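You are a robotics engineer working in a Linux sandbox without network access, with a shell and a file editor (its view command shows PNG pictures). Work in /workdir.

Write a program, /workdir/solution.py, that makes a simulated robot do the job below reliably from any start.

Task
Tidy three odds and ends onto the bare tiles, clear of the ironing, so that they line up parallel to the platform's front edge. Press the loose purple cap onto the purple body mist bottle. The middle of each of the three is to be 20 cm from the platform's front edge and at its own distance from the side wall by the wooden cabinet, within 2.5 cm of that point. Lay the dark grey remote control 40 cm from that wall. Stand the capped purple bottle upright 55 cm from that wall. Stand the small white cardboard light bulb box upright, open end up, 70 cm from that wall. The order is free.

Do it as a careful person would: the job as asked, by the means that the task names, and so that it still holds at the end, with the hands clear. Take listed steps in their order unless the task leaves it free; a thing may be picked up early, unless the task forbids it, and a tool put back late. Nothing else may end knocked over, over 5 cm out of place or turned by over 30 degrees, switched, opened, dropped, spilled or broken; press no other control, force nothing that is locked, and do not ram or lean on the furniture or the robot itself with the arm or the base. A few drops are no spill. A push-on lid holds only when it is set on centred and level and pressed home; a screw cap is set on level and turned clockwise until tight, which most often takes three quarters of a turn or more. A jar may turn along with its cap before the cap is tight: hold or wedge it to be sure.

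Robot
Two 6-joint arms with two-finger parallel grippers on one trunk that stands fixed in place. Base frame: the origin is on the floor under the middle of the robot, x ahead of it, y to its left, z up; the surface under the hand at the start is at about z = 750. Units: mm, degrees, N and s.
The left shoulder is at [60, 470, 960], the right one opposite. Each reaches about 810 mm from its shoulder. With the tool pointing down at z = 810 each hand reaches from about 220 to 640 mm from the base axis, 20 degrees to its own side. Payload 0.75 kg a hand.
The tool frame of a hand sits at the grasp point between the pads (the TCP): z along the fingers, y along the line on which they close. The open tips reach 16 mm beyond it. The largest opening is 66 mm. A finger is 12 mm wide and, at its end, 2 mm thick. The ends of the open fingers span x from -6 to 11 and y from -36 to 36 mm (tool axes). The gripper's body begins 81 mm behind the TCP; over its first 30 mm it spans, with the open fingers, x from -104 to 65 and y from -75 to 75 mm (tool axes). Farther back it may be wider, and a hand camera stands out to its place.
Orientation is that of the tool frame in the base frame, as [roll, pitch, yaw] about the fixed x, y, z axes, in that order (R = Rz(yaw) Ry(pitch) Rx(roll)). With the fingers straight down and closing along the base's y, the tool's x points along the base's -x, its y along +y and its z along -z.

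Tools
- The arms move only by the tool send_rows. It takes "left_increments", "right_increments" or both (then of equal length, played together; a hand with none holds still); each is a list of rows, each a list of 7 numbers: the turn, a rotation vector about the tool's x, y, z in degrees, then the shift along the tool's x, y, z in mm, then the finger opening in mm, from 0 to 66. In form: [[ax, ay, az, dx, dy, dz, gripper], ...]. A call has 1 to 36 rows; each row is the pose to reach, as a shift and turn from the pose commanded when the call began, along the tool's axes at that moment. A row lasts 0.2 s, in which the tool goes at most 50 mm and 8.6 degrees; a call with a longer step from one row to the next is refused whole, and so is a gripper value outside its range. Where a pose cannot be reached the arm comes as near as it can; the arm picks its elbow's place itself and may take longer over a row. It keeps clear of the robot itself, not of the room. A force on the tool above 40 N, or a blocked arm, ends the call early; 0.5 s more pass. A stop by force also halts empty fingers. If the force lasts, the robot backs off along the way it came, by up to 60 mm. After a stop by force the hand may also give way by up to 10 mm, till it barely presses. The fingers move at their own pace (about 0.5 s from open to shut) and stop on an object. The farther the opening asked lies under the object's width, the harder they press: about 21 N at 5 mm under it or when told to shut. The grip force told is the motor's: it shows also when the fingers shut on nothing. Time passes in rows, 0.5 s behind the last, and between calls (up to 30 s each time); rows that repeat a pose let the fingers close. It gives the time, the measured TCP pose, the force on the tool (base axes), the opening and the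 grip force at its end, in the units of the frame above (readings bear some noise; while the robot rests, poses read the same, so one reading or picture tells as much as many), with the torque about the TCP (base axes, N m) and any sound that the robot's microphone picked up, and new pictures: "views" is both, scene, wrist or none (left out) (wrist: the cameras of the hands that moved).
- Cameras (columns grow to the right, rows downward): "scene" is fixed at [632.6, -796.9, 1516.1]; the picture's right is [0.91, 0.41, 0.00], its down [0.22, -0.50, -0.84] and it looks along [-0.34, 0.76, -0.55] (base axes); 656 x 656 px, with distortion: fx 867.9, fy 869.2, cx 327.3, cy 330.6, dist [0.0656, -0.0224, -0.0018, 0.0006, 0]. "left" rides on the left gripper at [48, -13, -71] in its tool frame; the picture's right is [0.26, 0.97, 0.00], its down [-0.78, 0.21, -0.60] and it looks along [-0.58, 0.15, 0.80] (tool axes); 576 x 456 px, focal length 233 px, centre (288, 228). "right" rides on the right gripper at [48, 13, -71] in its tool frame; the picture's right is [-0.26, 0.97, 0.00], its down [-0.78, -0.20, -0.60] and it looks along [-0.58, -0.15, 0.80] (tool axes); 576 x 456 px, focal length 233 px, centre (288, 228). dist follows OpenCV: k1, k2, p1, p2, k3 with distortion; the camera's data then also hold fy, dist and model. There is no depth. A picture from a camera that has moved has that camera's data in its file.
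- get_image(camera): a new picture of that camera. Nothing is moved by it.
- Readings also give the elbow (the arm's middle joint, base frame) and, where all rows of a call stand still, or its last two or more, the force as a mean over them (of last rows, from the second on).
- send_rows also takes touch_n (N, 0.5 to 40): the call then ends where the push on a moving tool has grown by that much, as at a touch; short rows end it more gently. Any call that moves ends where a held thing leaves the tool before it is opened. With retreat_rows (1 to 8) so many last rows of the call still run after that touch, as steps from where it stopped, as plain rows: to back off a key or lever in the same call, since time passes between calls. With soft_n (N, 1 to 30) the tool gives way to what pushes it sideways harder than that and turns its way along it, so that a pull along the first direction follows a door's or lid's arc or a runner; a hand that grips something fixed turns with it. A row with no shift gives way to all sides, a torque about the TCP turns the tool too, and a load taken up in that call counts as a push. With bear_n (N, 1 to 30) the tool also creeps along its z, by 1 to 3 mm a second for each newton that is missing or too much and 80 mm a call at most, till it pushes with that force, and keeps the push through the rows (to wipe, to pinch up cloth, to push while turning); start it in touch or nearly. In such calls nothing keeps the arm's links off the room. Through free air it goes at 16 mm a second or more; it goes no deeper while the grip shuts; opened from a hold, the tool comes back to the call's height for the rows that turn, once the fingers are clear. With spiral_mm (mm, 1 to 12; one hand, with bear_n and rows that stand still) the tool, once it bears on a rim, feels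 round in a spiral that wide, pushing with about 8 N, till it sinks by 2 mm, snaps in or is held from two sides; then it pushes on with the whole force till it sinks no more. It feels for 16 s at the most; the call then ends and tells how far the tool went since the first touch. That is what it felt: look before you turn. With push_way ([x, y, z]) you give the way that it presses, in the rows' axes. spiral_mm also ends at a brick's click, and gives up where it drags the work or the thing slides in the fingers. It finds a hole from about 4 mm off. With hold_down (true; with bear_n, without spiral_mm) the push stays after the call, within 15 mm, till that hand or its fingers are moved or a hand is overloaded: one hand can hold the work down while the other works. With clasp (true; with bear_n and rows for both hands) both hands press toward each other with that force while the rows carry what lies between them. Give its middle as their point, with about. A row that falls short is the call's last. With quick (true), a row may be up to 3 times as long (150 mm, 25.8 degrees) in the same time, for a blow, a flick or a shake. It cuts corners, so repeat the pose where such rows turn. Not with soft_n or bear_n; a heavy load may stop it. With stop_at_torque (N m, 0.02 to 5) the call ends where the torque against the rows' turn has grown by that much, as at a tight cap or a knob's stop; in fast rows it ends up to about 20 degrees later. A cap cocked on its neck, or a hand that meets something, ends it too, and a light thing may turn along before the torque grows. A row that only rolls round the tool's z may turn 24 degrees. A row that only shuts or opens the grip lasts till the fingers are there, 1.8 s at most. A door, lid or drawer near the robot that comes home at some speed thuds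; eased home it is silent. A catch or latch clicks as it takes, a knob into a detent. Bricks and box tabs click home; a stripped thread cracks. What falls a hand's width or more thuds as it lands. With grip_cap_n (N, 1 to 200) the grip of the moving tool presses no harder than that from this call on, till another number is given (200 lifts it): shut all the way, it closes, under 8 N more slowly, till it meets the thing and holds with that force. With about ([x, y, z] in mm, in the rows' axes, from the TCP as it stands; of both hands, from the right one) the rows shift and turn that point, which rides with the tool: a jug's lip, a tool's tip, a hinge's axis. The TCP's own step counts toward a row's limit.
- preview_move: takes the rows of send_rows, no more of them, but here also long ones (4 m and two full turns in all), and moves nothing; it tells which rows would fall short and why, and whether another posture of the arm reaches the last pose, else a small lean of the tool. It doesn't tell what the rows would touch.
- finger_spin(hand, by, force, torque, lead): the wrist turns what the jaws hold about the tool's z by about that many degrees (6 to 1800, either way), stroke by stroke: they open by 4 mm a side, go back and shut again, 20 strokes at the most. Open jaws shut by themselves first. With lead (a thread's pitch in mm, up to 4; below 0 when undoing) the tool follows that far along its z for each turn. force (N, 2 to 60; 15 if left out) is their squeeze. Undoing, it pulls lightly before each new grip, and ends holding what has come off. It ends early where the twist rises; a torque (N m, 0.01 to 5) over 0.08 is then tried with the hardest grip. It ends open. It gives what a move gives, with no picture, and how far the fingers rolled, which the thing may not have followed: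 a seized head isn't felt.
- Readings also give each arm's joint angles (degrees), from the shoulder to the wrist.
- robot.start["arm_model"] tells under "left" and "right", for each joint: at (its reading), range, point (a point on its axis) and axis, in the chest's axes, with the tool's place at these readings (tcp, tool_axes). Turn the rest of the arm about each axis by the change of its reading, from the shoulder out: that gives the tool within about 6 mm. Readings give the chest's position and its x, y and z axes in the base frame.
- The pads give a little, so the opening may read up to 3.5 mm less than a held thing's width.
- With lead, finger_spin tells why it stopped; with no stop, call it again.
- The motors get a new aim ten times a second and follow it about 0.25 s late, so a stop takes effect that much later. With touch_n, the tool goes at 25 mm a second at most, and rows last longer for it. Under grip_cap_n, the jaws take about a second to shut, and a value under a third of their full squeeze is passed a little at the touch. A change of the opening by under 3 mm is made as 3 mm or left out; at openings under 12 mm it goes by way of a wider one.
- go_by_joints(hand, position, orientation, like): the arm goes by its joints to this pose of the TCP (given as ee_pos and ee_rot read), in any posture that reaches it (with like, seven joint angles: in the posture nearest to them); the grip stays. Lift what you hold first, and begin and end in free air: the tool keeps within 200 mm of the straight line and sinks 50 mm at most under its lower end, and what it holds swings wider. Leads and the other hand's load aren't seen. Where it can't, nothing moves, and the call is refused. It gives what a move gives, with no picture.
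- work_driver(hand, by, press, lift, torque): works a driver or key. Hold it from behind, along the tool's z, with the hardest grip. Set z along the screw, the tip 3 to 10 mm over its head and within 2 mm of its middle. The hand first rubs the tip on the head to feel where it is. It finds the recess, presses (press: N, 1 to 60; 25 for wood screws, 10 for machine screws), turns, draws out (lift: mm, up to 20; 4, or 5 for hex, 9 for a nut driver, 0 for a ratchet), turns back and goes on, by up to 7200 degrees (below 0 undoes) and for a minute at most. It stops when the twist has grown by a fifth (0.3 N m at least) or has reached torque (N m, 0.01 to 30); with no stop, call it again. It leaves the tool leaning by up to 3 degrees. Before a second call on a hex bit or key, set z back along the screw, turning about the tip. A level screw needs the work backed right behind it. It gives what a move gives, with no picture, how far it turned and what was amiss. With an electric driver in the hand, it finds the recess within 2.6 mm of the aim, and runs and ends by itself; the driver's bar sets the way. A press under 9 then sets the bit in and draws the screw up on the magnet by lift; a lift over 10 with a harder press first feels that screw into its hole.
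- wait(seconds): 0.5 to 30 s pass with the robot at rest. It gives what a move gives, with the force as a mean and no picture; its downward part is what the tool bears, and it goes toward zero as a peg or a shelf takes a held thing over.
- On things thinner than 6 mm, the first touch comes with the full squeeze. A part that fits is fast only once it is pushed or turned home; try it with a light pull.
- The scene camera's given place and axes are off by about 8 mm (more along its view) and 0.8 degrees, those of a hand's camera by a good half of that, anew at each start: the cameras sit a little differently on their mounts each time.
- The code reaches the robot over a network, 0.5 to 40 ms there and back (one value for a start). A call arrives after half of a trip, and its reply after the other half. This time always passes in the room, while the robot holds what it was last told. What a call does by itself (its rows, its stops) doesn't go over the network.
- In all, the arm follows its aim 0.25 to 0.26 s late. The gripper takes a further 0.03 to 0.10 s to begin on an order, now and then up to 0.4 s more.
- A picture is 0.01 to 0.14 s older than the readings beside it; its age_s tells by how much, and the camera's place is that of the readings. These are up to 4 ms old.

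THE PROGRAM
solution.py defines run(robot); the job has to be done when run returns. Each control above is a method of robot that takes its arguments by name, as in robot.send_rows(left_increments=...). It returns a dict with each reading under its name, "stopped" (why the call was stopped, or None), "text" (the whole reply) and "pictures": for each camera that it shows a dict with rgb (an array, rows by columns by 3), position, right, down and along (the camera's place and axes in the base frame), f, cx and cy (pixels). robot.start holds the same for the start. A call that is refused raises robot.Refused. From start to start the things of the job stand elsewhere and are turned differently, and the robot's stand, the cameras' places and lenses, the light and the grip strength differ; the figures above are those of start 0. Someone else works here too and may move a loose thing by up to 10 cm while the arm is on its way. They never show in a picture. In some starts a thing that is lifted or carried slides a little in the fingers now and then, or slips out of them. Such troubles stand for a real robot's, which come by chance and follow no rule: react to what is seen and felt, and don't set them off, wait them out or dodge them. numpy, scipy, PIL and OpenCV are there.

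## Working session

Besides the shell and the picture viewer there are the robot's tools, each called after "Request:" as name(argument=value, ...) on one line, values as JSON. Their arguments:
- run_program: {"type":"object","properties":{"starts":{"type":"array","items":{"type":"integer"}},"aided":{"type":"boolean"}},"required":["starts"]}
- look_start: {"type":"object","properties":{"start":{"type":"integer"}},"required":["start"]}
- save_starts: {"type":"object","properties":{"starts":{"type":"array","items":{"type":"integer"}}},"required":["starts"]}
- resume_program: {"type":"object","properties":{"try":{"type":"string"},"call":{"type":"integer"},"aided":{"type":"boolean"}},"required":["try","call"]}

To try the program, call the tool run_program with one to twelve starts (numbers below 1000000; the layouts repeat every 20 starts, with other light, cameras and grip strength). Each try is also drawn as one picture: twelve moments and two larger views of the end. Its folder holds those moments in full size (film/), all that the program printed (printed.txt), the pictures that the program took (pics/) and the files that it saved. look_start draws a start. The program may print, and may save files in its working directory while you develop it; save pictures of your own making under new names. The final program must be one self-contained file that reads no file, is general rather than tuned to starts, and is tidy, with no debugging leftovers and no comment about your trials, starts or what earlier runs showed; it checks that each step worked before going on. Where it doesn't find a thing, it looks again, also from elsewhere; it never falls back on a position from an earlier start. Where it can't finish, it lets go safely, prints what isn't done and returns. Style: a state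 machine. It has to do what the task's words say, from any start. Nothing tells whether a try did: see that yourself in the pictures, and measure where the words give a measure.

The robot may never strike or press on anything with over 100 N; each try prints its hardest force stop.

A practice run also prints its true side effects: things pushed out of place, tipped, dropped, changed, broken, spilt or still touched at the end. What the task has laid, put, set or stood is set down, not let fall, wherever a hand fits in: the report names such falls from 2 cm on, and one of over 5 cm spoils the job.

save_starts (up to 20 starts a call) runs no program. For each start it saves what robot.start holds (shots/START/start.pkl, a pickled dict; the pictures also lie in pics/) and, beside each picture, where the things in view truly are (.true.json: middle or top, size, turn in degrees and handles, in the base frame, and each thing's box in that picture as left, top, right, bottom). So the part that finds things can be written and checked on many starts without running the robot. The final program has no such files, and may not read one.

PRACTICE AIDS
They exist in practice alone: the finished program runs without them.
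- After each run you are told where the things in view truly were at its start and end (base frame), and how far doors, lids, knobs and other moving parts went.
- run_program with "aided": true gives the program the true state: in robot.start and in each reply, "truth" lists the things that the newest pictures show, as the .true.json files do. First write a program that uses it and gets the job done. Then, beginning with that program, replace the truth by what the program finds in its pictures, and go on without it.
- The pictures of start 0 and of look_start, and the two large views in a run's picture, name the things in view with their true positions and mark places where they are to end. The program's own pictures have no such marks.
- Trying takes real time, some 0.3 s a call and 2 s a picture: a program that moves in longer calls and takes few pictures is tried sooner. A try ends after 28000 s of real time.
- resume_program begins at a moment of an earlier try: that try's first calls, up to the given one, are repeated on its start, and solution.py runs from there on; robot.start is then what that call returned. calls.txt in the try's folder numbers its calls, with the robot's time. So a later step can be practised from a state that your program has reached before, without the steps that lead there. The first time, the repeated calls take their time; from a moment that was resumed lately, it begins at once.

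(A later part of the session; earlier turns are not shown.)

View /workdir/tmp/a.png

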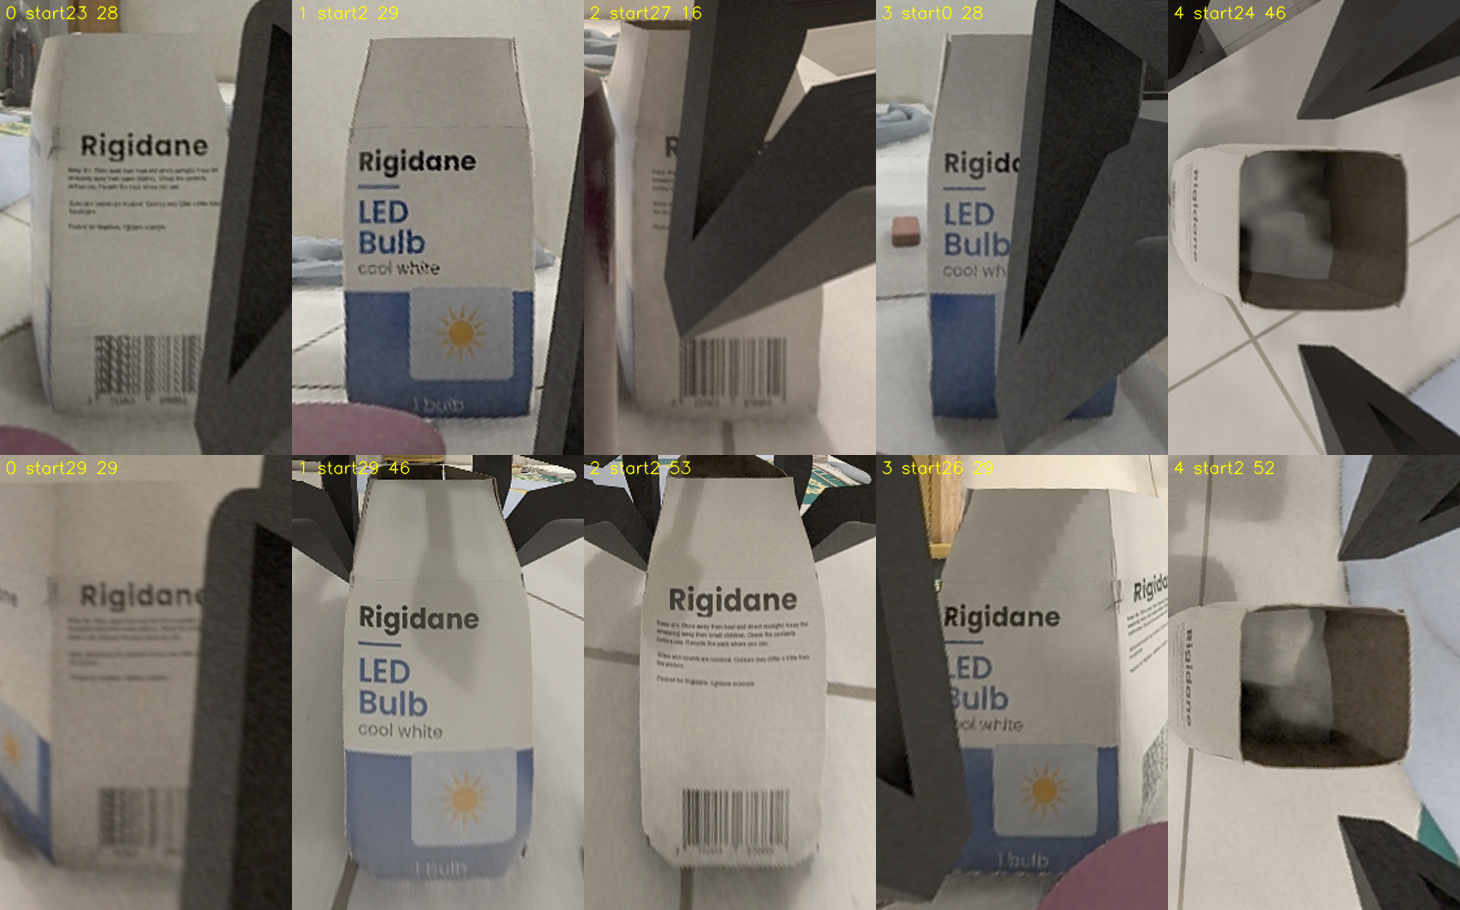

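```bash
cd /workdir; ls; wc -l src/*.py dev/*.py; cat src/a_base.py src/b_calib.py
```

```text
dev
pics
runs
shots
solution.py
src
start0
tmp
   161 src/a_base.py
   316 src/b_calib.py
   233 src/c_motion.py
    76 src/d_things.py
   167 src/f_plan.py
   240 src/g_job.py
    27 dev/c1.py
    29 dev/common.py
    37 dev/d1.py
    65 dev/dbg.py
    21 dev/e1.py
    17 dev/e2.py
     8 dev/e3.py
    43 dev/e4.py
    12 dev/e5.py
    48 dev/e6.py
    20 dev/e7.py
    21 dev/e8.py
    66 dev/f1.py
    59 dev/f2.py
    19 dev/j1.py
    34 dev/k1.py
    68 dev/k2.py
    14 dev/k3.py
    20 dev/k4.py
    41 dev/k5.py
    16 dev/lg.py
    45 dev/lib.py
    79 dev/lines.py
    12 dev/mont.py
    27 dev/mv.py
    13 dev/o1.py
    10 dev/o2.py
    14 dev/o3.py
    32 dev/o4.py
    14 dev/p1.py
    38 dev/p2.py
    19 dev/r1.py
    23 dev/s1.py
    29 dev/stub.py
    13 dev/t1.py
     8 dev/t2.py
     7 dev/t3.py
    56 dev/trace.py
     8 dev/vw.py
  2325 total
"""Caps the body mist bottle and lines it up with the remote control and the light bulb box.

The arms and cameras are calibrated on the tile joints and the fingertips, the front edge and the
side wall are measured in the pictures, and a state machine then looks, picks, carries, sets down
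and checks until everything is in its place.  Lengths are in mm, angles in radians unless a name or
comment says degrees.
"""
import numpy as np
import cv2
from scipy import ndimage as ndi
from scipy.spatial import cKDTree
from scipy.spatial.transform import Rotation

HANDS = ("left", "right")
UP = np.array([0.0, 0.0, 1.0])
FLOOR = 750.0
TILE = 400.0
OPEN = 66.0
DEG = np.pi / 180


# ---------------------------------------------------------------- geometry

def cross(a, b):
    a, b = np.asarray(a), np.asarray(b)
    return a[..., [1, 2, 0]] * b[..., [2, 0, 1]] - a[..., [2, 0, 1]] * b[..., [1, 2, 0]]


def unit(v):
    return v / np.maximum(np.linalg.norm(v, axis=-1, keepdims=True), 1e-12)


def turn(vector):
    """The rotation matrix of a rotation vector."""
    return cv2.Rodrigues(np.asarray(vector, float))[0]


def turn_vector(matrix):
    return Rotation.from_matrix(matrix).as_rotvec()


def wrap(angle, period=2 * np.pi):
    return (angle + period / 2) % period - period / 2


def heading(angle):
    return np.array([np.cos(angle), np.sin(angle), 0.0])


def bearing(v):
    return np.arctan2(v[1], v[0])


def angle_between(a, b):
    return np.arccos(np.clip(unit(a) @ unit(b), -1, 1))


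class Pose:
    """A rigid frame: rotation R and origin p."""

    def __init__(self, R, p):
        self.R, self.p = np.array(R, float), np.array(p, float)

    def __matmul__(self, other):
        return Pose(self.R @ other.R, self.R @ other.p + self.p)

    def inverse(self):
        return Pose(self.R.T, -self.R.T @ self.p)

    def apply(self, points):
        return np.asarray(points) @ self.R.T + self.p

    def local(self, points):
        return (np.asarray(points) - self.p) @ self.R

    def shifted(self, by):
        return Pose(self.R, self.p + by)

    def nudged(self, twist):
        """Shifted by twist[:3] and turned about its own origin by twist[3:], in the outer axes."""
        return Pose(turn(twist[3:]) @ self.R, self.p + twist[:3])

    def twist_to(self, other):
        return np.r_[other.p - self.p, turn_vector(other.R @ self.R.T)]


def attitude(azimuth, tilt=0.0):
    """Tool axes with level jaws: the fingers point down, leaning out by tilt toward azimuth."""
    return turn(UP * azimuth) @ turn([0, -tilt, 0]) @ np.diag([-1.0, 1.0, -1.0])


def sample(image, uv):
    """Bilinear values of an image at picture coordinates (pixel middles lie at .5)."""
    uv = np.asarray(uv)
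    at = [uv[..., 1] - 0.5, uv[..., 0] - 0.5]
    if image.ndim == 2:
        return ndi.map_coordinates(image, at, order=1, mode="nearest")
    return np.stack([sample(image[..., k], uv) for k in range(image.shape[2])], -1)


# ---------------------------------------------------------------- kinematics

class Chain:
    """The six turning joints of one arm, as the robot describes them."""
    USED = [0, 1, 3, 4, 5, 6]

    def __init__(self, start, hand):
        model = start["arm_model"][hand]
        chest = Pose(np.array(start["chest axes"]).T, start["chest position"])
        self.zero = np.array(model["at"])[self.USED] * DEG
        self.limits = np.array(model["range"])[self.USED] * DEG
        self.points = chest.apply(np.array(model["point"])[self.USED])
        self.axes = unit(np.array(model["axis"])[self.USED] @ chest.R.T)
        tool = chest @ Pose(np.array(model["tool_axes"]).T, model["tcp"])
        self.tool = Pose(Rotation.from_matrix(tool.R).as_matrix(), tool.p)
        self.shoulder = self.points[1]
        self.straight, points, axes = self.frames(np.zeros(6))
        self.sense = np.where(np.abs(axes[:, 2]) > 0.5, np.sign(axes[:, 2]), 1)
        self.crank = angle_between(points[2] - points[1], UP)
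        self.lengths = np.linalg.norm(np.diff([*points[[1, 2, 4]], self.straight.p], axis=0), axis=1)

    def frames(self, q):
        """The tool's pose, and a point on each joint's axis with that axis."""
        R, t = np.eye(3), np.zeros(3)
        points, axes = np.empty((6, 3)), np.empty((6, 3))
        for j in range(6):
            points[j], axes[j] = R @ self.points[j] + t, R @ self.axes[j]
            R = R @ turn(self.axes[j] * (q[j] - self.zero[j]))
            t = points[j] - R @ self.points[j]
        return Pose(R @ self.tool.R, R @ self.tool.p + t), points, axes

    def forward(self, q):
        return self.frames(q)[0]

    def solve(self, pose, q):
        """Joint angles near q that reach the pose, or None."""
        q = np.array(q, float)
        scale = np.array([1, 1, 1, 200, 200, 200.0])
        for _ in range(25):
            now, points, axes = self.frames(q)
            miss = now.twist_to(pose) * scale
            if miss @ miss < 1e-4:
                return q
            jac = np.vstack([cross(axes, now.p - points).T, 200 * axes.T])
            step = np.linalg.solve(jac.T @ jac + np.eye(6), jac.T @ miss)
            q += step * min(1.0, 0.5 / np.abs(step).max())
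        return None

    def posture(self, pose):
        """Joint angles for a pose with the elbow up and the wrist bent forward, or None."""
        upper, fore, hand = self.lengths
        wrist = pose.p - hand * pose.R[:, 2] - self.shoulder
        reach = np.linalg.norm(wrist)
        if not 100 < reach < upper + fore:
            return None
        lean, swing = angle_between(wrist, UP), bearing(wrist)
        shoulder = lean - np.arccos((upper ** 2 + reach ** 2 - fore ** 2) / (2 * upper * reach)) - self.crank
        forearm = lean + np.arccos((fore ** 2 + reach ** 2 - upper ** 2) / (2 * fore * reach))
        rest = (turn(UP * swing) @ turn([0, forearm, 0])).T @ pose.R @ self.straight.R.T
        return self.sense * [swing, shoulder, forearm - shoulder, bearing(rest[:, 2]),
                             np.arccos(np.clip(rest[2, 2], -1, 1)), np.arctan2(rest[2, 1], -rest[2, 0])]


# ---------------------------------------------------------------- pictures

def ridge_points(rgb, sigma):
    """Middles of thin dark lines on a pale, even ground: column, row and angle of the normal."""
    colour = rgb.astype(np.float32) + 4
    light = np.log(colour.mean(2))
    gx, gy, gxx, gyy, gxy = (ndi.gaussian_filter(light, sigma, order=order)
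                             for order in ((0, 1), (1, 0), (0, 2), (2, 0), (1, 1)))
    root = np.sqrt((gxx - gyy) ** 2 + 4 * gxy ** 2)
    across, along = (gxx + gyy + root) / 2, (gxx + gyy - root) / 2
    angle = 0.5 * np.arctan2(2 * gxy, gxx - gyy)
    normal = np.stack([np.cos(angle), np.sin(angle)], -1)
    offset = -normal * ((gx * normal[..., 0] + gy * normal[..., 1]) / np.maximum(across, 1e-9))[..., None]
    peak = (across * sigma ** 2 > 0.016) & (np.abs(along) < 0.5 * across) & (np.abs(offset).max(2) <= 0.55)
    peak[:3] = peak[-3:] = peak[:, :3] = peak[:, -3:] = False
    uv = np.argwhere(peak)[:, ::-1] + 0.5 + offset[peak]
    side = normal[peak] * 2.6 * sigma
    smooth = ndi.gaussian_filter(light, 0.8)
    a, b = sample(smooth, uv + side), sample(smooth, uv - side)
    depth = np.minimum(a, b) - sample(smooth, uv)
    keep = (depth > 0.035) & (depth < 0.9) & (np.abs(a - b) < 0.6 * depth + 0.02) & (np.minimum(a, b) > np.log(55))
    tint = np.log(cv2.GaussianBlur(colour, (0, 0), 1.2))
    for way in (1.5, -1.5):
        red, green, blue = sample(tint, uv + way * side).T
        keep &= (red - blue > -0.08) & (red - blue < 0.42) & (np.abs(red - green) < 0.22)
    return np.c_[uv, angle[peak]][keep]


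def straight_runs(points, least=30, most=12):
    """Groups oriented points into straight runs; gives two points on each run and its size."""
    runs = []
    if len(points) < least:
        return runs
    centre = points[:, :2].mean(0)
    uv = points[:, :2] - centre
    normals = np.c_[np.cos(points[:, 2]), np.sin(points[:, 2])]
    angles = np.arange(0, 180, 0.5) * DEG
    ways = np.c_[np.cos(angles), np.sin(angles)]
    voter, way = np.nonzero(np.abs(normals @ ways.T) > np.cos(9 * DEG))
    cell = way * 1000 + np.round((uv[voter] * ways[way]).sum(1) / 2 + 500).astype(int)
    unused = np.ones(len(uv), bool)
    for _ in range(3 * most):
        votes = np.bincount(cell[unused[voter]], minlength=1)
        if votes.max() < 0.6 * least or len(runs) >= most:
            break
        seed = np.zeros(len(uv), bool)
        seed[voter[cell == votes.argmax()]] = True
        member = seed & unused
        for tolerance in (1.5, 1.0, 0.8, 0.8):
            middle = uv[member].mean(0)
            along, normal = np.linalg.svd(uv[member] - middle, full_matrices=False)[2]
            aligned = unused & (np.abs(normals @ normal) > np.cos(14 * DEG))
            gap = np.abs((uv - middle) @ normal)
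            member = aligned & (gap < tolerance)
            place = (uv[member] - middle) @ along
            member[member] = (np.abs(place[:, None] - place) < 8).sum(1) >= 6
            if member.sum() < 5:
                break
        unused &= ~seed
        if member.sum() >= least:
            unused &= ~(aligned & (gap < 2.5))
            ends = np.percentile((uv[member] - middle) @ along, [12, 88])
            runs.append((centre + middle + ends[:, None] * along, int(member.sum())))
    return runs


def dark_lines(rgb):
    fine, coarse = ridge_points(rgb, 1.1), ridge_points(rgb, 2.2)
    if len(fine) and len(coarse):
        fine = fine[cKDTree(coarse[:, :2]).query(fine[:, :2])[0] > 2.5]
    return straight_runs(np.vstack([fine, coarse]))


class View:
    """One picture of a hand's camera, with the posture in which it was taken."""

    def __init__(self, camera, picture, q, drift, opening):
        self.camera, self.q, self.drift, self.opening = camera, q, drift, opening
        self.focal = np.array([picture["f"], picture.get("fy", picture["f"])])
        self.centre = np.array([picture["cx"], picture["cy"]])
        self.rgb = picture["rgb"]
        if picture.get("dist") is not None:
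            lens = np.array([[self.focal[0], 0, self.centre[0] - 0.5], [0, self.focal[1], self.centre[1] - 0.5], [0, 0, 1]])
            self.rgb = cv2.undistort(self.rgb, lens, np.array(picture["dist"], float))
        axes = np.array([picture["right"], picture["down"], picture["along"]]).T
        self.given = Pose(Rotation.from_matrix(axes).as_matrix(), picture["position"])
        self.pose, self.tool = self.given, None
        self.slack = np.zeros(6)
        lines = dark_lines(self.rgb)
        self.line_rays = self.rays(np.array([ends for ends, _ in lines]).reshape(-1, 2, 2))
        self.line_sizes = np.array([size for _, size in lines], float)
        self.lines_used = 0

    def rays(self, uv):
        """Directions of picture points in the camera's own axes."""
        flat = (uv - self.centre) / self.focal
        return np.concatenate([flat, np.ones_like(flat[..., :1])], -1)

    def pixels(self, local):
        return np.where(local[..., 2:] > 5, local[..., :2] / np.maximum(local[..., 2:], 5) * self.focal + self.centre, -1e4)

    def project(self, points):
        return self.pixels(self.pose.local(points))

    def inside(self, uv, margin=2):
        return ((uv > margin) & (uv < np.array(self.rgb.shape[1::-1]) - margin)).all(-1)

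    def on_level(self, rays, z):
        """Where rays meet a level plane; very far off for those that miss it."""
        way = rays @ self.pose.R.T
        return self.pose.p + way * ((z - self.pose.p[2]) / np.minimum(way[..., 2], -1e-4))[..., None]


# ---------------------------------------------------------------- calibration

# The three straight edges that outline a fingertip, in tool axes with y counted from the pad outward.
FINGER_EDGES = np.array([[[8.5, 3.6, 12.0], [11.3, 8.8, 0.0]],
                         [[6.7, 0.15, 16.1], [-1.3, 0.0, 15.9]],
                         [[-2.9, 0.4, 12.0], [-12.4, 3.1, -14.0]]])


def finger_outline(opening, per_edge=10):
    """Points along the fingertips' edges, each with a second point farther along the same edge."""
    share = np.linspace(0, 1, per_edge)[:, None, None]
    way = FINGER_EDGES[:, 1] - FINGER_EDGES[:, 0]
    points = (FINGER_EDGES[:, 0] + share * way).reshape(-1, 3) + [0, opening / 2, 0]
    ahead = points + np.tile(unit(way) * [[-1], [1], [1]], (per_edge, 1))
    mirror = np.array([1, -1, 1])
    return np.vstack([points, points * mirror]), np.vstack([ahead, (2 * points - ahead) * mirror])


class Calibration:
    """Joint offsets, camera mounts and the tile grid, fitted to all the pictures taken so far."""
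    GRID = slice(0, 4)
    ARM = {"left": 4, "right": 20}
    ARM_SPREAD = np.r_[np.array([1, 0.7, 0.7, 2.5, 2.5, 2.5]) * DEG, 5, 5, 5, np.full(3, 0.5 * DEG),
                       0.08 * DEG, np.full(3, 0.3 * DEG)]
    SPREAD = np.r_[500, 500, 3 * DEG, 1.5, ARM_SPREAD, ARM_SPREAD]
    SLACK = np.array([0.05, 0.07, 0.07, 0.1, 0.1, 0.15]) * DEG
    PLAY = np.array([1, 0.7, 1, 1, 1, 2])

    def __init__(self, chains, mounts):
        self.chains, self.given_mounts = chains, mounts
        self.x = np.zeros(len(self.SPREAD))
        self.x[3] = FLOOR
        self.prior = self.x.copy()
        self.views = []
        self.fingers = {}

    @property
    def floor(self):
        return self.x[3]

    @property
    def grid(self):
        """The frame of the tiles, with its origin where two joints cross."""
        return Pose(turn(UP * self.x[2]), self.x[[0, 1, 3]])

    def arm(self, hand):
        return self.x[self.ARM[hand]:self.ARM[hand] + 16]

    def mount(self, hand):
        return self.given_mounts[hand].nudged(self.arm(hand)[6:12])

    def joint_terms(self, hand, q, drift):
        """How the arm's sixteen numbers bend its joints: offset, play and sag under its weight."""
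        tool, points, axes = self.chains[hand].frames(q)
        terms = np.zeros((6, 16))
        terms[:, :6] = np.eye(6)
        terms[:, 12] = -self.PLAY * drift
        lever = cross(tool.p - 100 * tool.R[:, 2] - points, -UP)
        terms[[1, 2, 4], [13, 14, 15]] = (lever * axes).sum(1)[[1, 2, 4]] / [500, 300, 100]
        return terms

    def bend(self, hand, q, drift):
        return self.joint_terms(hand, q, drift) @ self.arm(hand)

    def locate(self, view):
        """Sets the view's pose; gives how that pose moves with the numbers and with the view's slack."""
        by_x = np.zeros((6, len(self.x)))
        hand, first = view.camera, self.ARM[view.camera]
        terms = self.joint_terms(hand, view.q, view.drift)
        view.tool, points, axes = self.chains[hand].frames(view.q + terms @ self.arm(hand) + view.slack)
        view.pose = view.tool @ self.mount(hand)
        by_joint = np.vstack([cross(axes, view.pose.p - points).T, axes.T])
        by_x[:, first:first + 16] = by_joint @ terms
        by_x[:3, first + 6:first + 9] = by_x[3:, first + 9:first + 12] = view.tool.R
        return by_x, by_joint

    def floor_lines(self, view):
        """The view's lines in grid axes: their ends, the axis they cross, and whether they may be joints."""
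        ends = view.on_level(view.line_rays, self.floor)
        local = self.grid.local(ends)
        span = np.abs(local[:, 1] - local[:, 0])
        fit = ((span[:, :2].min(1) < 0.2 * span[:, :2].max(1)) & (span.max(1) > 25) & (ends[..., 0].min(1) > 170)
               & (ends[..., 0].mean(1) < 640) & (np.abs(ends[..., 1].mean(1)) < 800))
        return local, (span[:, 0] > span[:, 1]).astype(int), fit

    def line_misses(self, view):
        """Pixel distances of line ends from their joints, with derivatives by camera pose and grid."""
        local, axis, fit = self.floor_lines(view)
        rays, axis, grid = view.line_rays[fit] @ view.pose.R.T, axis[fit], self.grid
        middle = local[fit].mean(1)[np.arange(len(axis)), axis]
        across, along = grid.R.T[axis], grid.R.T[1 - axis]
        point = grid.p + across * (TILE * np.round(middle / TILE))[:, None]
        normal = cross(point - view.pose.p, along)
        scale = view.focal[0] / np.linalg.norm((normal @ view.pose.R)[:, :2], axis=1)
        rays = rays * scale[:, None, None]
        miss = (rays * normal[:, None]).sum(2)
        by_point = cross(along[:, None], rays)
        by_pose = np.concatenate([-by_point, cross(rays, normal[:, None])], 2)
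        by_yaw = ((by_point * cross(UP, point - grid.p)[:, None]).sum(2)
                  + (rays * cross(point - view.pose.p, cross(UP, along))[:, None]).sum(2))
        by_grid = np.dstack([by_point[..., 0], by_point[..., 1], by_yaw, by_point[..., 2]])
        return miss, by_pose, by_grid, view.line_sizes[fit]

    def guess_grid(self):
        """Puts the grid where most long lines agree."""
        votes = [[], []]
        self.x[:3] = 0
        for view in self.views:
            self.locate(view)
            for ends, axis, fit, size in zip(*self.floor_lines(view), view.line_sizes):
                if fit:
                    votes[axis].append((ends[:, axis].mean(), size))
        offsets = np.arange(0, TILE, 4.0)
        for axis in (0, 1):
            score = sum(size * np.exp(-(wrap(offsets - at, TILE) / 30) ** 2) for at, size in votes[axis])
            self.x[axis] = self.prior[axis] = offsets[np.argmax(score)]

    def finger_pixels(self, hand, view, mount):
        points, ahead = finger_outline(view.opening)
        uv = view.pixels(mount.local(points))
        way = unit(view.pixels(mount.local(ahead)) - uv)
        return uv, way[:, ::-1] * [-1, 1]

    def find_fingers(self, hand):
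        """Traces the open fingertips in what stays dark through all of this hand's pictures."""
        views = [v for v in self.views if v.camera == hand and v.opening > OPEN - 1]
        gray = np.minimum(np.max([v.rgb.mean(2, dtype=np.float32) for v in views], 0), 130)
        soft = ndi.gaussian_filter(gray, 1.5)
        view, given = views[-1], self.given_mounts[hand]
        normal = self.finger_pixels(hand, view, given)[1]
        shifts = np.mgrid[-15:15.1:1.2, -15:15.1:1.2, -15:15.1:1.5].reshape(3, -1).T
        uv = view.pixels(given.local(finger_outline(view.opening)[0] - shifts[:, None]))
        best = (sample(soft, uv + 2.5 * normal) - sample(soft, uv - 2.5 * normal)).sum(1).argmax()
        steps = np.arange(-4, 4.01, 0.1)
        slope = ndi.gaussian_filter1d(sample(gray, uv[best][:, None] + steps[:, None] * normal[:, None]),
                                      8, axis=1, order=1, mode="nearest")
        clear = slope.max(1) > 1
        if clear.sum() > 30:
            self.fingers[hand] = (view, uv[best] + steps[slope.argmax(1), None] * normal, clear)
            self.arm(hand)[6:9] = shifts[best]
        return hand in self.fingers

    def finger_misses(self, hand):
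        view, seen, clear = self.fingers[hand]
        mount = self.mount(hand)
        uv, normal = self.finger_pixels(hand, view, mount)
        moved = [self.finger_pixels(hand, view, mount.nudged(1e-4 * twist))[0] for twist in np.eye(6)]
        by_mount = np.array([((m - uv) * normal).sum(1) / 1e-4 for m in moved]).T
        return ((uv - seen) * normal).sum(1)[clear], by_mount[clear]

    def refine(self, scale):
        """One robust Gauss-Newton step; lines farther than a few times scale (pixels) hardly count."""
        info = np.diag(self.SPREAD ** -2.0)
        pull = info @ (self.prior - self.x)
        local = []
        for view in self.views:
            by_x, by_slack = self.locate(view)
            miss, by_pose, by_grid, size = self.line_misses(view)
            noise = 0.25 + 25 / size
            reach = np.maximum(scale * np.minimum(1, size / 150) if scale < 50 else scale, 2 * noise)
            trust = 1 / (1 + (miss ** 2).mean(1) / reach ** 2) ** 2
            view.lines_used = int((trust > 0.4).sum())
            weight = np.repeat(np.sqrt(trust) / np.maximum(noise, reach / 3), 2)[:, None]
            jac = by_pose.reshape(-1, 6) @ by_x
            jac[:, self.GRID] += by_grid.reshape(-1, 4)
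            jac, slack, miss = jac * weight, by_pose.reshape(-1, 6) @ by_slack * weight, miss.ravel() * weight[:, 0]
            inner = np.linalg.inv(slack.T @ slack + np.diag(self.SLACK ** -2.0))
            own, link = -slack.T @ miss - view.slack / self.SLACK ** 2, slack.T @ jac
            info += jac.T @ jac - link.T @ inner @ link
            pull += -jac.T @ miss - link.T @ inner @ own
            local.append((view, inner, own, link))
        for hand in self.fingers:
            miss, jac = self.finger_misses(hand)
            weight = 1 / (1 + (miss / max(scale, 0.6)) ** 2) / 0.8 ** 2
            part = slice(self.ARM[hand] + 6, self.ARM[hand] + 12)
            info[part, part] += jac.T @ (jac * weight[:, None])
            pull[part] -= jac.T @ (miss * weight)
        step = np.linalg.solve(info, pull)
        self.x += step
        for view, inner, own, link in local:
            view.slack = view.slack + inner @ (own - link @ step)

    def fit(self, scales):
        for scale in scales:
            self.refine(scale)
        for view in self.views:
            self.locate(view)

    def solve(self):
        """Fits everything from scratch; says whether each hand has seen enough."""
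        self.x = self.prior.copy()
        for view in self.views:
            view.slack = np.zeros(6)
        self.guess_grid()
        found = all([self.find_fingers(hand) for hand in HANDS])
        self.fit((25, 25, 16, 10, 6, 4, 2.5, 1.5, 1, 1))
        return found and all(sum(v.lines_used for v in self.views if v.camera == hand) >= 9 for hand in HANDS)

    def add(self, views):
        self.views += views
        self.fit((4, 2, 1))
```

```bash
cd /workdir; cat src/c_motion.py src/d_things.py
```

```text
# ---------------------------------------------------------------- motion

class Setback(Exception):
    """A step did not work out; the text says which."""


class Arm:
    """Keeps track of one arm's command, its joints and the friction that lies between the two."""
    SAG = np.array([0, -1.0, -1.0, 0, 0, 0])

    def __init__(self, hand, start):
        self.hand, self.chain = hand, Chain(start, hand)
        self.q = self.chain.zero.copy()
        self.drift, self.bias, self.stiction = np.zeros(6), np.zeros(6), np.ones(6)
        self.doubt = np.tile(np.diag([(0.4 * DEG) ** 2, 0.2 ** 2]), (6, 1, 1))
        self.opening = OPEN
        self.read(start)
        self.command_is_reading()

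    def read(self, reply):
        rot = Rotation.from_euler("xyz", reply[self.hand + "_ee_rot"], degrees=True).as_matrix()
        self.reading = Pose(rot, reply[self.hand + "_ee_pos"])
        rough = np.array(reply[self.hand + "_joint angles"])[Chain.USED] * DEG
        q = self.chain.solve(self.reading, rough)
        q = rough if q is None or np.abs(q - rough).max() > DEG else q
        self.moved, self.q = q - self.q, q
        self.drift = np.clip(self.drift + np.where(np.abs(self.moved) > 0.08 * DEG, self.moved / (0.2 * DEG), 0), -1, 1)
        self.width, self.grip = reply[self.hand + "_grip_width"], reply[self.hand + "_grip_force"]
        self.force = np.array(reply[self.hand + "_force"])

    def command_is_reading(self):
        self.command, self.q_command = self.reading, self.q.copy()
        self.doubt[:, 0, 0] += (0.2 * DEG) ** 2

    def band(self, q):
        """How far each joint trails its command; the shoulder's friction grows with the reach."""
        tool = self.chain.forward(q)
        reach = np.linalg.norm((tool.p - 100 * tool.R[:, 2] - self.chain.shoulder)[:2])
        return np.array([0.11, 0.3 + 0.0019 * reach, 0.42, 0.1, 0.22, 0.2]) * DEG

    def ahead(self, q, way):
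        """The command under which the joints just arrive at q, each moving its way (-1, 0 or 1)."""
        return q + self.bias + self.band(q) * (self.SAG + self.stiction * way)

    def learn_friction(self):
        """A joint that has just moved trails by its whole dead band, a resting one by less."""
        lead, band = self.q_command - self.ahead(self.q, 0), self.band(self.q)
        self.doubt[:, 0, 0] += (0.03 * DEG) ** 2 + (0.006 * np.linalg.norm(self.moved)) ** 2
        self.doubt[:, 1, 1] += 0.015 ** 2
        for j in range(6):
            resting = abs(self.moved[j]) < 0.15 * DEG
            way = np.sign(lead[j] if resting else self.moved[j])
            surprise = lead[j] - way * band[j] * self.stiction[j]
            if not resting or surprise * way > 0:
                seen = np.array([1, way * band[j]])
                gain = self.doubt[j] @ seen / (seen @ self.doubt[j] @ seen + (0.07 * DEG) ** 2)
                self.bias[j] += gain[0] * surprise
                self.stiction[j] = np.clip(self.stiction[j] + gain[1] * surprise, 0.4, 1.8)
                self.doubt[j] -= np.outer(gain, seen @ self.doubt[j])

    def lead(self, path):
        """The joint commands that make the joints follow a path of joint angles."""
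        commands, last, command = [], self.q, self.q_command
        for q in path:
            command = np.where(np.abs(q - last) > 0.04 * DEG, self.ahead(q, np.sign(q - last)), command + q - last)
            commands.append(command)
            last = q
        return commands

    def steps(self, commands):
        """The poses of joint commands, with more put in where a step would be too long for one row."""
        poses = [self.command]
        for q in commands:
            last = poses[-1]
            twist = last.twist_to(self.chain.forward(q))
            count = 1 + int(max(np.linalg.norm(twist[:3]) / 48, np.linalg.norm(twist[3:]) / (8 * DEG)))
            poses += [last.nudged(twist * k / count) for k in range(1, count + 1)]
        return poses[1:]

    def row(self, pose):
        step = self.command.inverse() @ pose
        return [*(turn_vector(step.R) / DEG).tolist(), *step.p.tolist(), float(self.opening)]


def eased(rows):
    """Shares of a way that starts and ends gently and is nowhere faster than one in so many rows."""
    count = int(np.ceil(1.25 * rows + 1e-6))
    share = np.arange(1, count + 1) / count
    return share - 0.04 * np.sin(2 * np.pi * share)


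class Rig:
    """The robot as seen through its calibration: all poses here are true poses."""

    def __init__(self, robot):
        self.robot = robot
        start = robot.start
        self.arms = {hand: Arm(hand, start) for hand in HANDS}
        views = [self.view(hand, start) for hand in HANDS]
        mounts = {view.camera: self.arms[view.camera].reading.inverse() @ view.given for view in views}
        self.calib = Calibration({hand: arm.chain for hand, arm in self.arms.items()}, mounts)
        self.calib.views += views
        self.heard = []

    def view(self, hand, reply):
        arm = self.arms[hand]
        return View(hand, reply["pictures"][hand], arm.q.copy(), arm.drift.copy(), arm.width)

    def take(self, *hands):
        return [self.view(hand, self.robot.get_image(camera=hand)) for hand in hands]

    def look(self, hand):
        view, = self.take(hand)
        self.calib.add([view])
        return view

    def tool(self, hand):
        arm = self.arms[hand]
        return arm.chain.forward(arm.q + self.calib.bend(hand, arm.q, arm.drift))

    def take_command(self):
        """The command at the start is unknown, so each hand is sent to where it already is."""
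        for hand, arm in self.arms.items():
            angles = Rotation.from_matrix(arm.reading.R).as_euler("xyz", degrees=True)
            arm.command_is_reading()
            arm.read(self.robot.go_by_joints(hand=hand, position=arm.reading.p.tolist(), orientation=angles.tolist()))

    def send(self, commands, **options):
        """Plays joint commands for one or both hands."""
        poses = {hand: self.arms[hand].steps(path) for hand, path in commands.items()}
        count = max(len(path) for path in poses.values())
        for first in range(0, count, 36):
            parts = {hand: (path + path[-1:] * count)[first:min(first + 36, count)] for hand, path in poses.items()}
            rows = {hand + "_increments": [self.arms[hand].row(pose) for pose in part] for hand, part in parts.items()}
            reply = self.robot.send_rows(**rows, **options)
            self.heard += [line for line in reply["text"].splitlines() if line.startswith("heard")]
            for hand, arm in self.arms.items():
                arm.read(reply)
                if hand in commands and reply["stopped"]:
                    arm.command_is_reading()
                elif hand in commands:
                    arm.command, arm.q_command = parts[hand][-1], commands[hand][-1]
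            if reply["stopped"]:
                raise Setback(reply["stopped"])

    def follow(self, paths, free=True):
        """Takes one or both hands through true joint angles; friction is learnt in free air only."""
        commands = {}
        for hand, path in paths.items():
            arm, motors = self.arms[hand], []
            drift, last = arm.drift, arm.q + self.calib.bend(hand, arm.q, arm.drift)
            for q in path:
                drift, last = np.clip(drift + (q - last) / (0.2 * DEG), -1, 1), q
                motors.append(q - self.calib.bend(hand, q, drift))
            commands[hand] = arm.lead(motors)
        self.send(commands)
        for hand in paths if free else ():
            self.arms[hand].learn_friction()

    def travel(self, goals):
        """Swings one or both hands by their joints, in an arc over the things, to poses high up."""
        paths = {}
        for hand, goal in goals.items():
            arm = self.arms[hand]
            here, there = arm.q + self.calib.bend(hand, arm.q, arm.drift), arm.chain.posture(goal)
            if there is None:
                raise Setback("a pose is out of reach")
            share = eased((np.abs(there - here) / (np.array([4, 4, 5, 7, 6, 7]) * DEG)).max())[:, None]
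            arc = min(5 * DEG, np.linalg.norm(goal.p - self.tool(hand).p) / 3000) * np.eye(6)[1]
            paths[hand] = here + share * (there - here) - np.sin(np.pi * share) * arc
        self.follow(paths)

    def move(self, hand, *goals, pace=25, free=True):
        """Moves the tool along straight lines through the goals, by at most pace in a row."""
        arm, at, path = self.arms[hand], self.tool(hand), []
        q = arm.q
        for goal in goals:
            twist = at.twist_to(goal)
            for share in eased(max(np.linalg.norm(twist[:3]) / pace, np.linalg.norm(twist[3:]) / ((1 + pace / 5) * DEG))):
                q = arm.chain.solve(at.nudged(twist * share), q)
                if q is None:
                    raise Setback("a pose is out of reach")
                path.append(q)
            at = goal
        self.follow({hand: path}, free)

    def settle(self, hand, goal, within=(1.0, 1.0, 1.0), tries=5):
        """Corrects what friction has left over, to within so much ahead, across the jaws and upward."""
        across = goal.R[:, 1]
        for _ in range(tries):
            miss = self.tool(hand).twist_to(goal)
            if (np.abs([cross(across, UP) @ miss[:3], across @ miss[:3], miss[2]]) < within).all():
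                break
            self.move(hand, goal, pace=10)

    def lower(self, hand, goal, within=None):
        """Feels its way down to the goal in short steps; says whether it got there unhindered."""
        arm, pushes = self.arms[hand], []
        height = max(self.tool(hand).p[2] - goal.p[2], 1)
        for left in np.linspace(height, 0, int(np.ceil(height / 8)) + 1)[1:]:
            step = goal.shifted(UP * left)
            self.move(hand, step, pace=6, free=False)
            pushes.append(arm.force[2])
            lag = self.tool(hand).p[2] - step.p[2]
            if lag > 7 or (lag > 1 and pushes[-1] > min(22, np.median(pushes[:-1] or [22]) + 8)):
                self.relax(hand)
                return False
            if left > 0:
                arm.learn_friction()
                if within:
                    self.settle(hand, step, within, tries=2)
        return True

    def bear_down(self, hand, pose, depth):
        """Deepens the command by a step, and takes out what the tool has drifted sideways from the pose."""
        arm = self.arms[hand]
        twist = self.tool(hand).twist_to(pose)
        twist[2] = -depth
        q = arm.chain.solve(arm.command.nudged(twist), arm.q_command)
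        if q is None:
            raise Setback("a pose is out of reach")
        self.send({hand: [q] * 2})

    def relax(self, hand):
        arm = self.arms[hand]
        self.send({hand: [arm.ahead(arm.q, 0)]})

    def jaws(self, hand, opening, force=200):
        arm = self.arms[hand]
        arm.opening = opening
        self.send({hand: [arm.q_command] * 5}, grip_cap_n=force)


# ---------------------------------------------------------------- shapes

def rings(sections, count=48):
    """Points on level rings, each a rounded rectangle: height, half length, half width, corner radius."""
    angle = (np.arange(count) + 0.5) * 2 * np.pi / count
    way = np.c_[np.cos(angle), np.sin(angle)]
    return np.vstack([np.c_[np.sign(way) * [a - r, b - r] + way * r, np.full(count, z)] for z, a, b, r in sections])


def lathe(*profile):
    return rings([(z, r, r, r) for z, r in profile])


def block(low, high, spacing=25):
    axes = [np.linspace(a, b, int(np.ceil((b - a) / spacing)) + 1) for a, b in zip(low, high)]
    return np.stack(np.meshgrid(*axes), -1).reshape(-1, 3)


def finger(opening, side):
    """Points that enclose one finger, in tool axes."""
    sections = np.array([[-81, -32, 30, 44], [-62, -26, 27, 44], [-40, -21, 23, 36], [-20, -15, 17, 20], [0, -8, 12, 10], [16, -2, 8, 2.5]])
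    z = np.r_[-81:0:13.5, 0, 8, 16]
    low, high, thick = (np.interp(z, sections[:, 0], sections[:, k]) for k in (1, 2, 3))
    return np.vstack([np.c_[low + a * (high - low), side * (opening / 2 + b * thick), z] for a in (0, 0.5, 1) for b in (0, 0.5, 1)])


BODY = np.vstack([block((-104, -75, -111), (65, 75, -81)), block((28, -38, -102), (80, 38, -55)),
                  block((-70, -70, -230), (70, 70, -130), 35)])
GRIPPER = np.vstack([BODY, finger(OPEN, 1), finger(OPEN, -1)])


class Thing:
    """A thing of the job. Its frame lies in the middle of its foot, z up its axis, y across the grip."""

    def __init__(self, name, size, parts, turns, grip_height, grip_force):
        self.name, self.half, self.height = name, np.array(size[:2]) / 2, size[2]
        self.parts, self.turns = parts, turns
        self.grip_height, self.grip_force = grip_height, grip_force
        self.round = turns > 4
        self.pose = None

    def middle(self, pose=None):
        return (pose or self.pose).apply(UP * self.height / 2)

    def shell(self):
        return np.vstack(self.parts)

    def lean(self):
        return angle_between(self.pose.R[:, 2], UP)

    def frames(self, pose):
        """The frames that fit the thing just as well, since it looks the same when turned."""
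        return [pose @ Pose(turn(UP * 2 * np.pi * k / self.turns), np.zeros(3)) for k in range(self.turns)]

    def gap(self, points, pose=None):
        """The least distance of points from the block or cylinder that encloses the thing."""
        local = (pose or self.pose).local(points)
        side = np.hypot(local[:, 0], local[:, 1])[:, None] - self.half[0] if self.round else np.abs(local[:, :2]) - self.half
        out = np.c_[side, np.abs(local[:, 2] - self.height / 2) - self.height / 2]
        return (np.linalg.norm(np.maximum(out, 0), axis=1) + np.minimum(out.max(1), 0)).min()


SEAT = 118.0    # height of the cap's rim over the bottle's foot when it is home


def make_things():
    bottle = Thing("bottle", (43, 43, 136), [lathe((0, 21.5), (103, 21.5), (115, 19), (121, 8)), lathe((119, 8), (136, 8))],
                   turns=24, grip_height=85, grip_force=25)
    cap = Thing("cap", (43, 43, 32), [lathe((0, 21.5), (30, 21.5), (32, 20))], turns=24, grip_height=22, grip_force=20)
    box = Thing("box", (62, 62, 118), [rings([(0, 30, 30, 2), (85, 30, 30, 2), (118, 25, 25, 2)])],
                turns=4, grip_height=76, grip_force=18)
    remote = Thing("remote", (150, 44, 17), [rings([(0, 73, 20, 12), (8, 75, 22, 14), (16, 73, 20, 12)])],
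                   turns=2, grip_height=20.5, grip_force=25)
    return bottle, cap, box, remote
```

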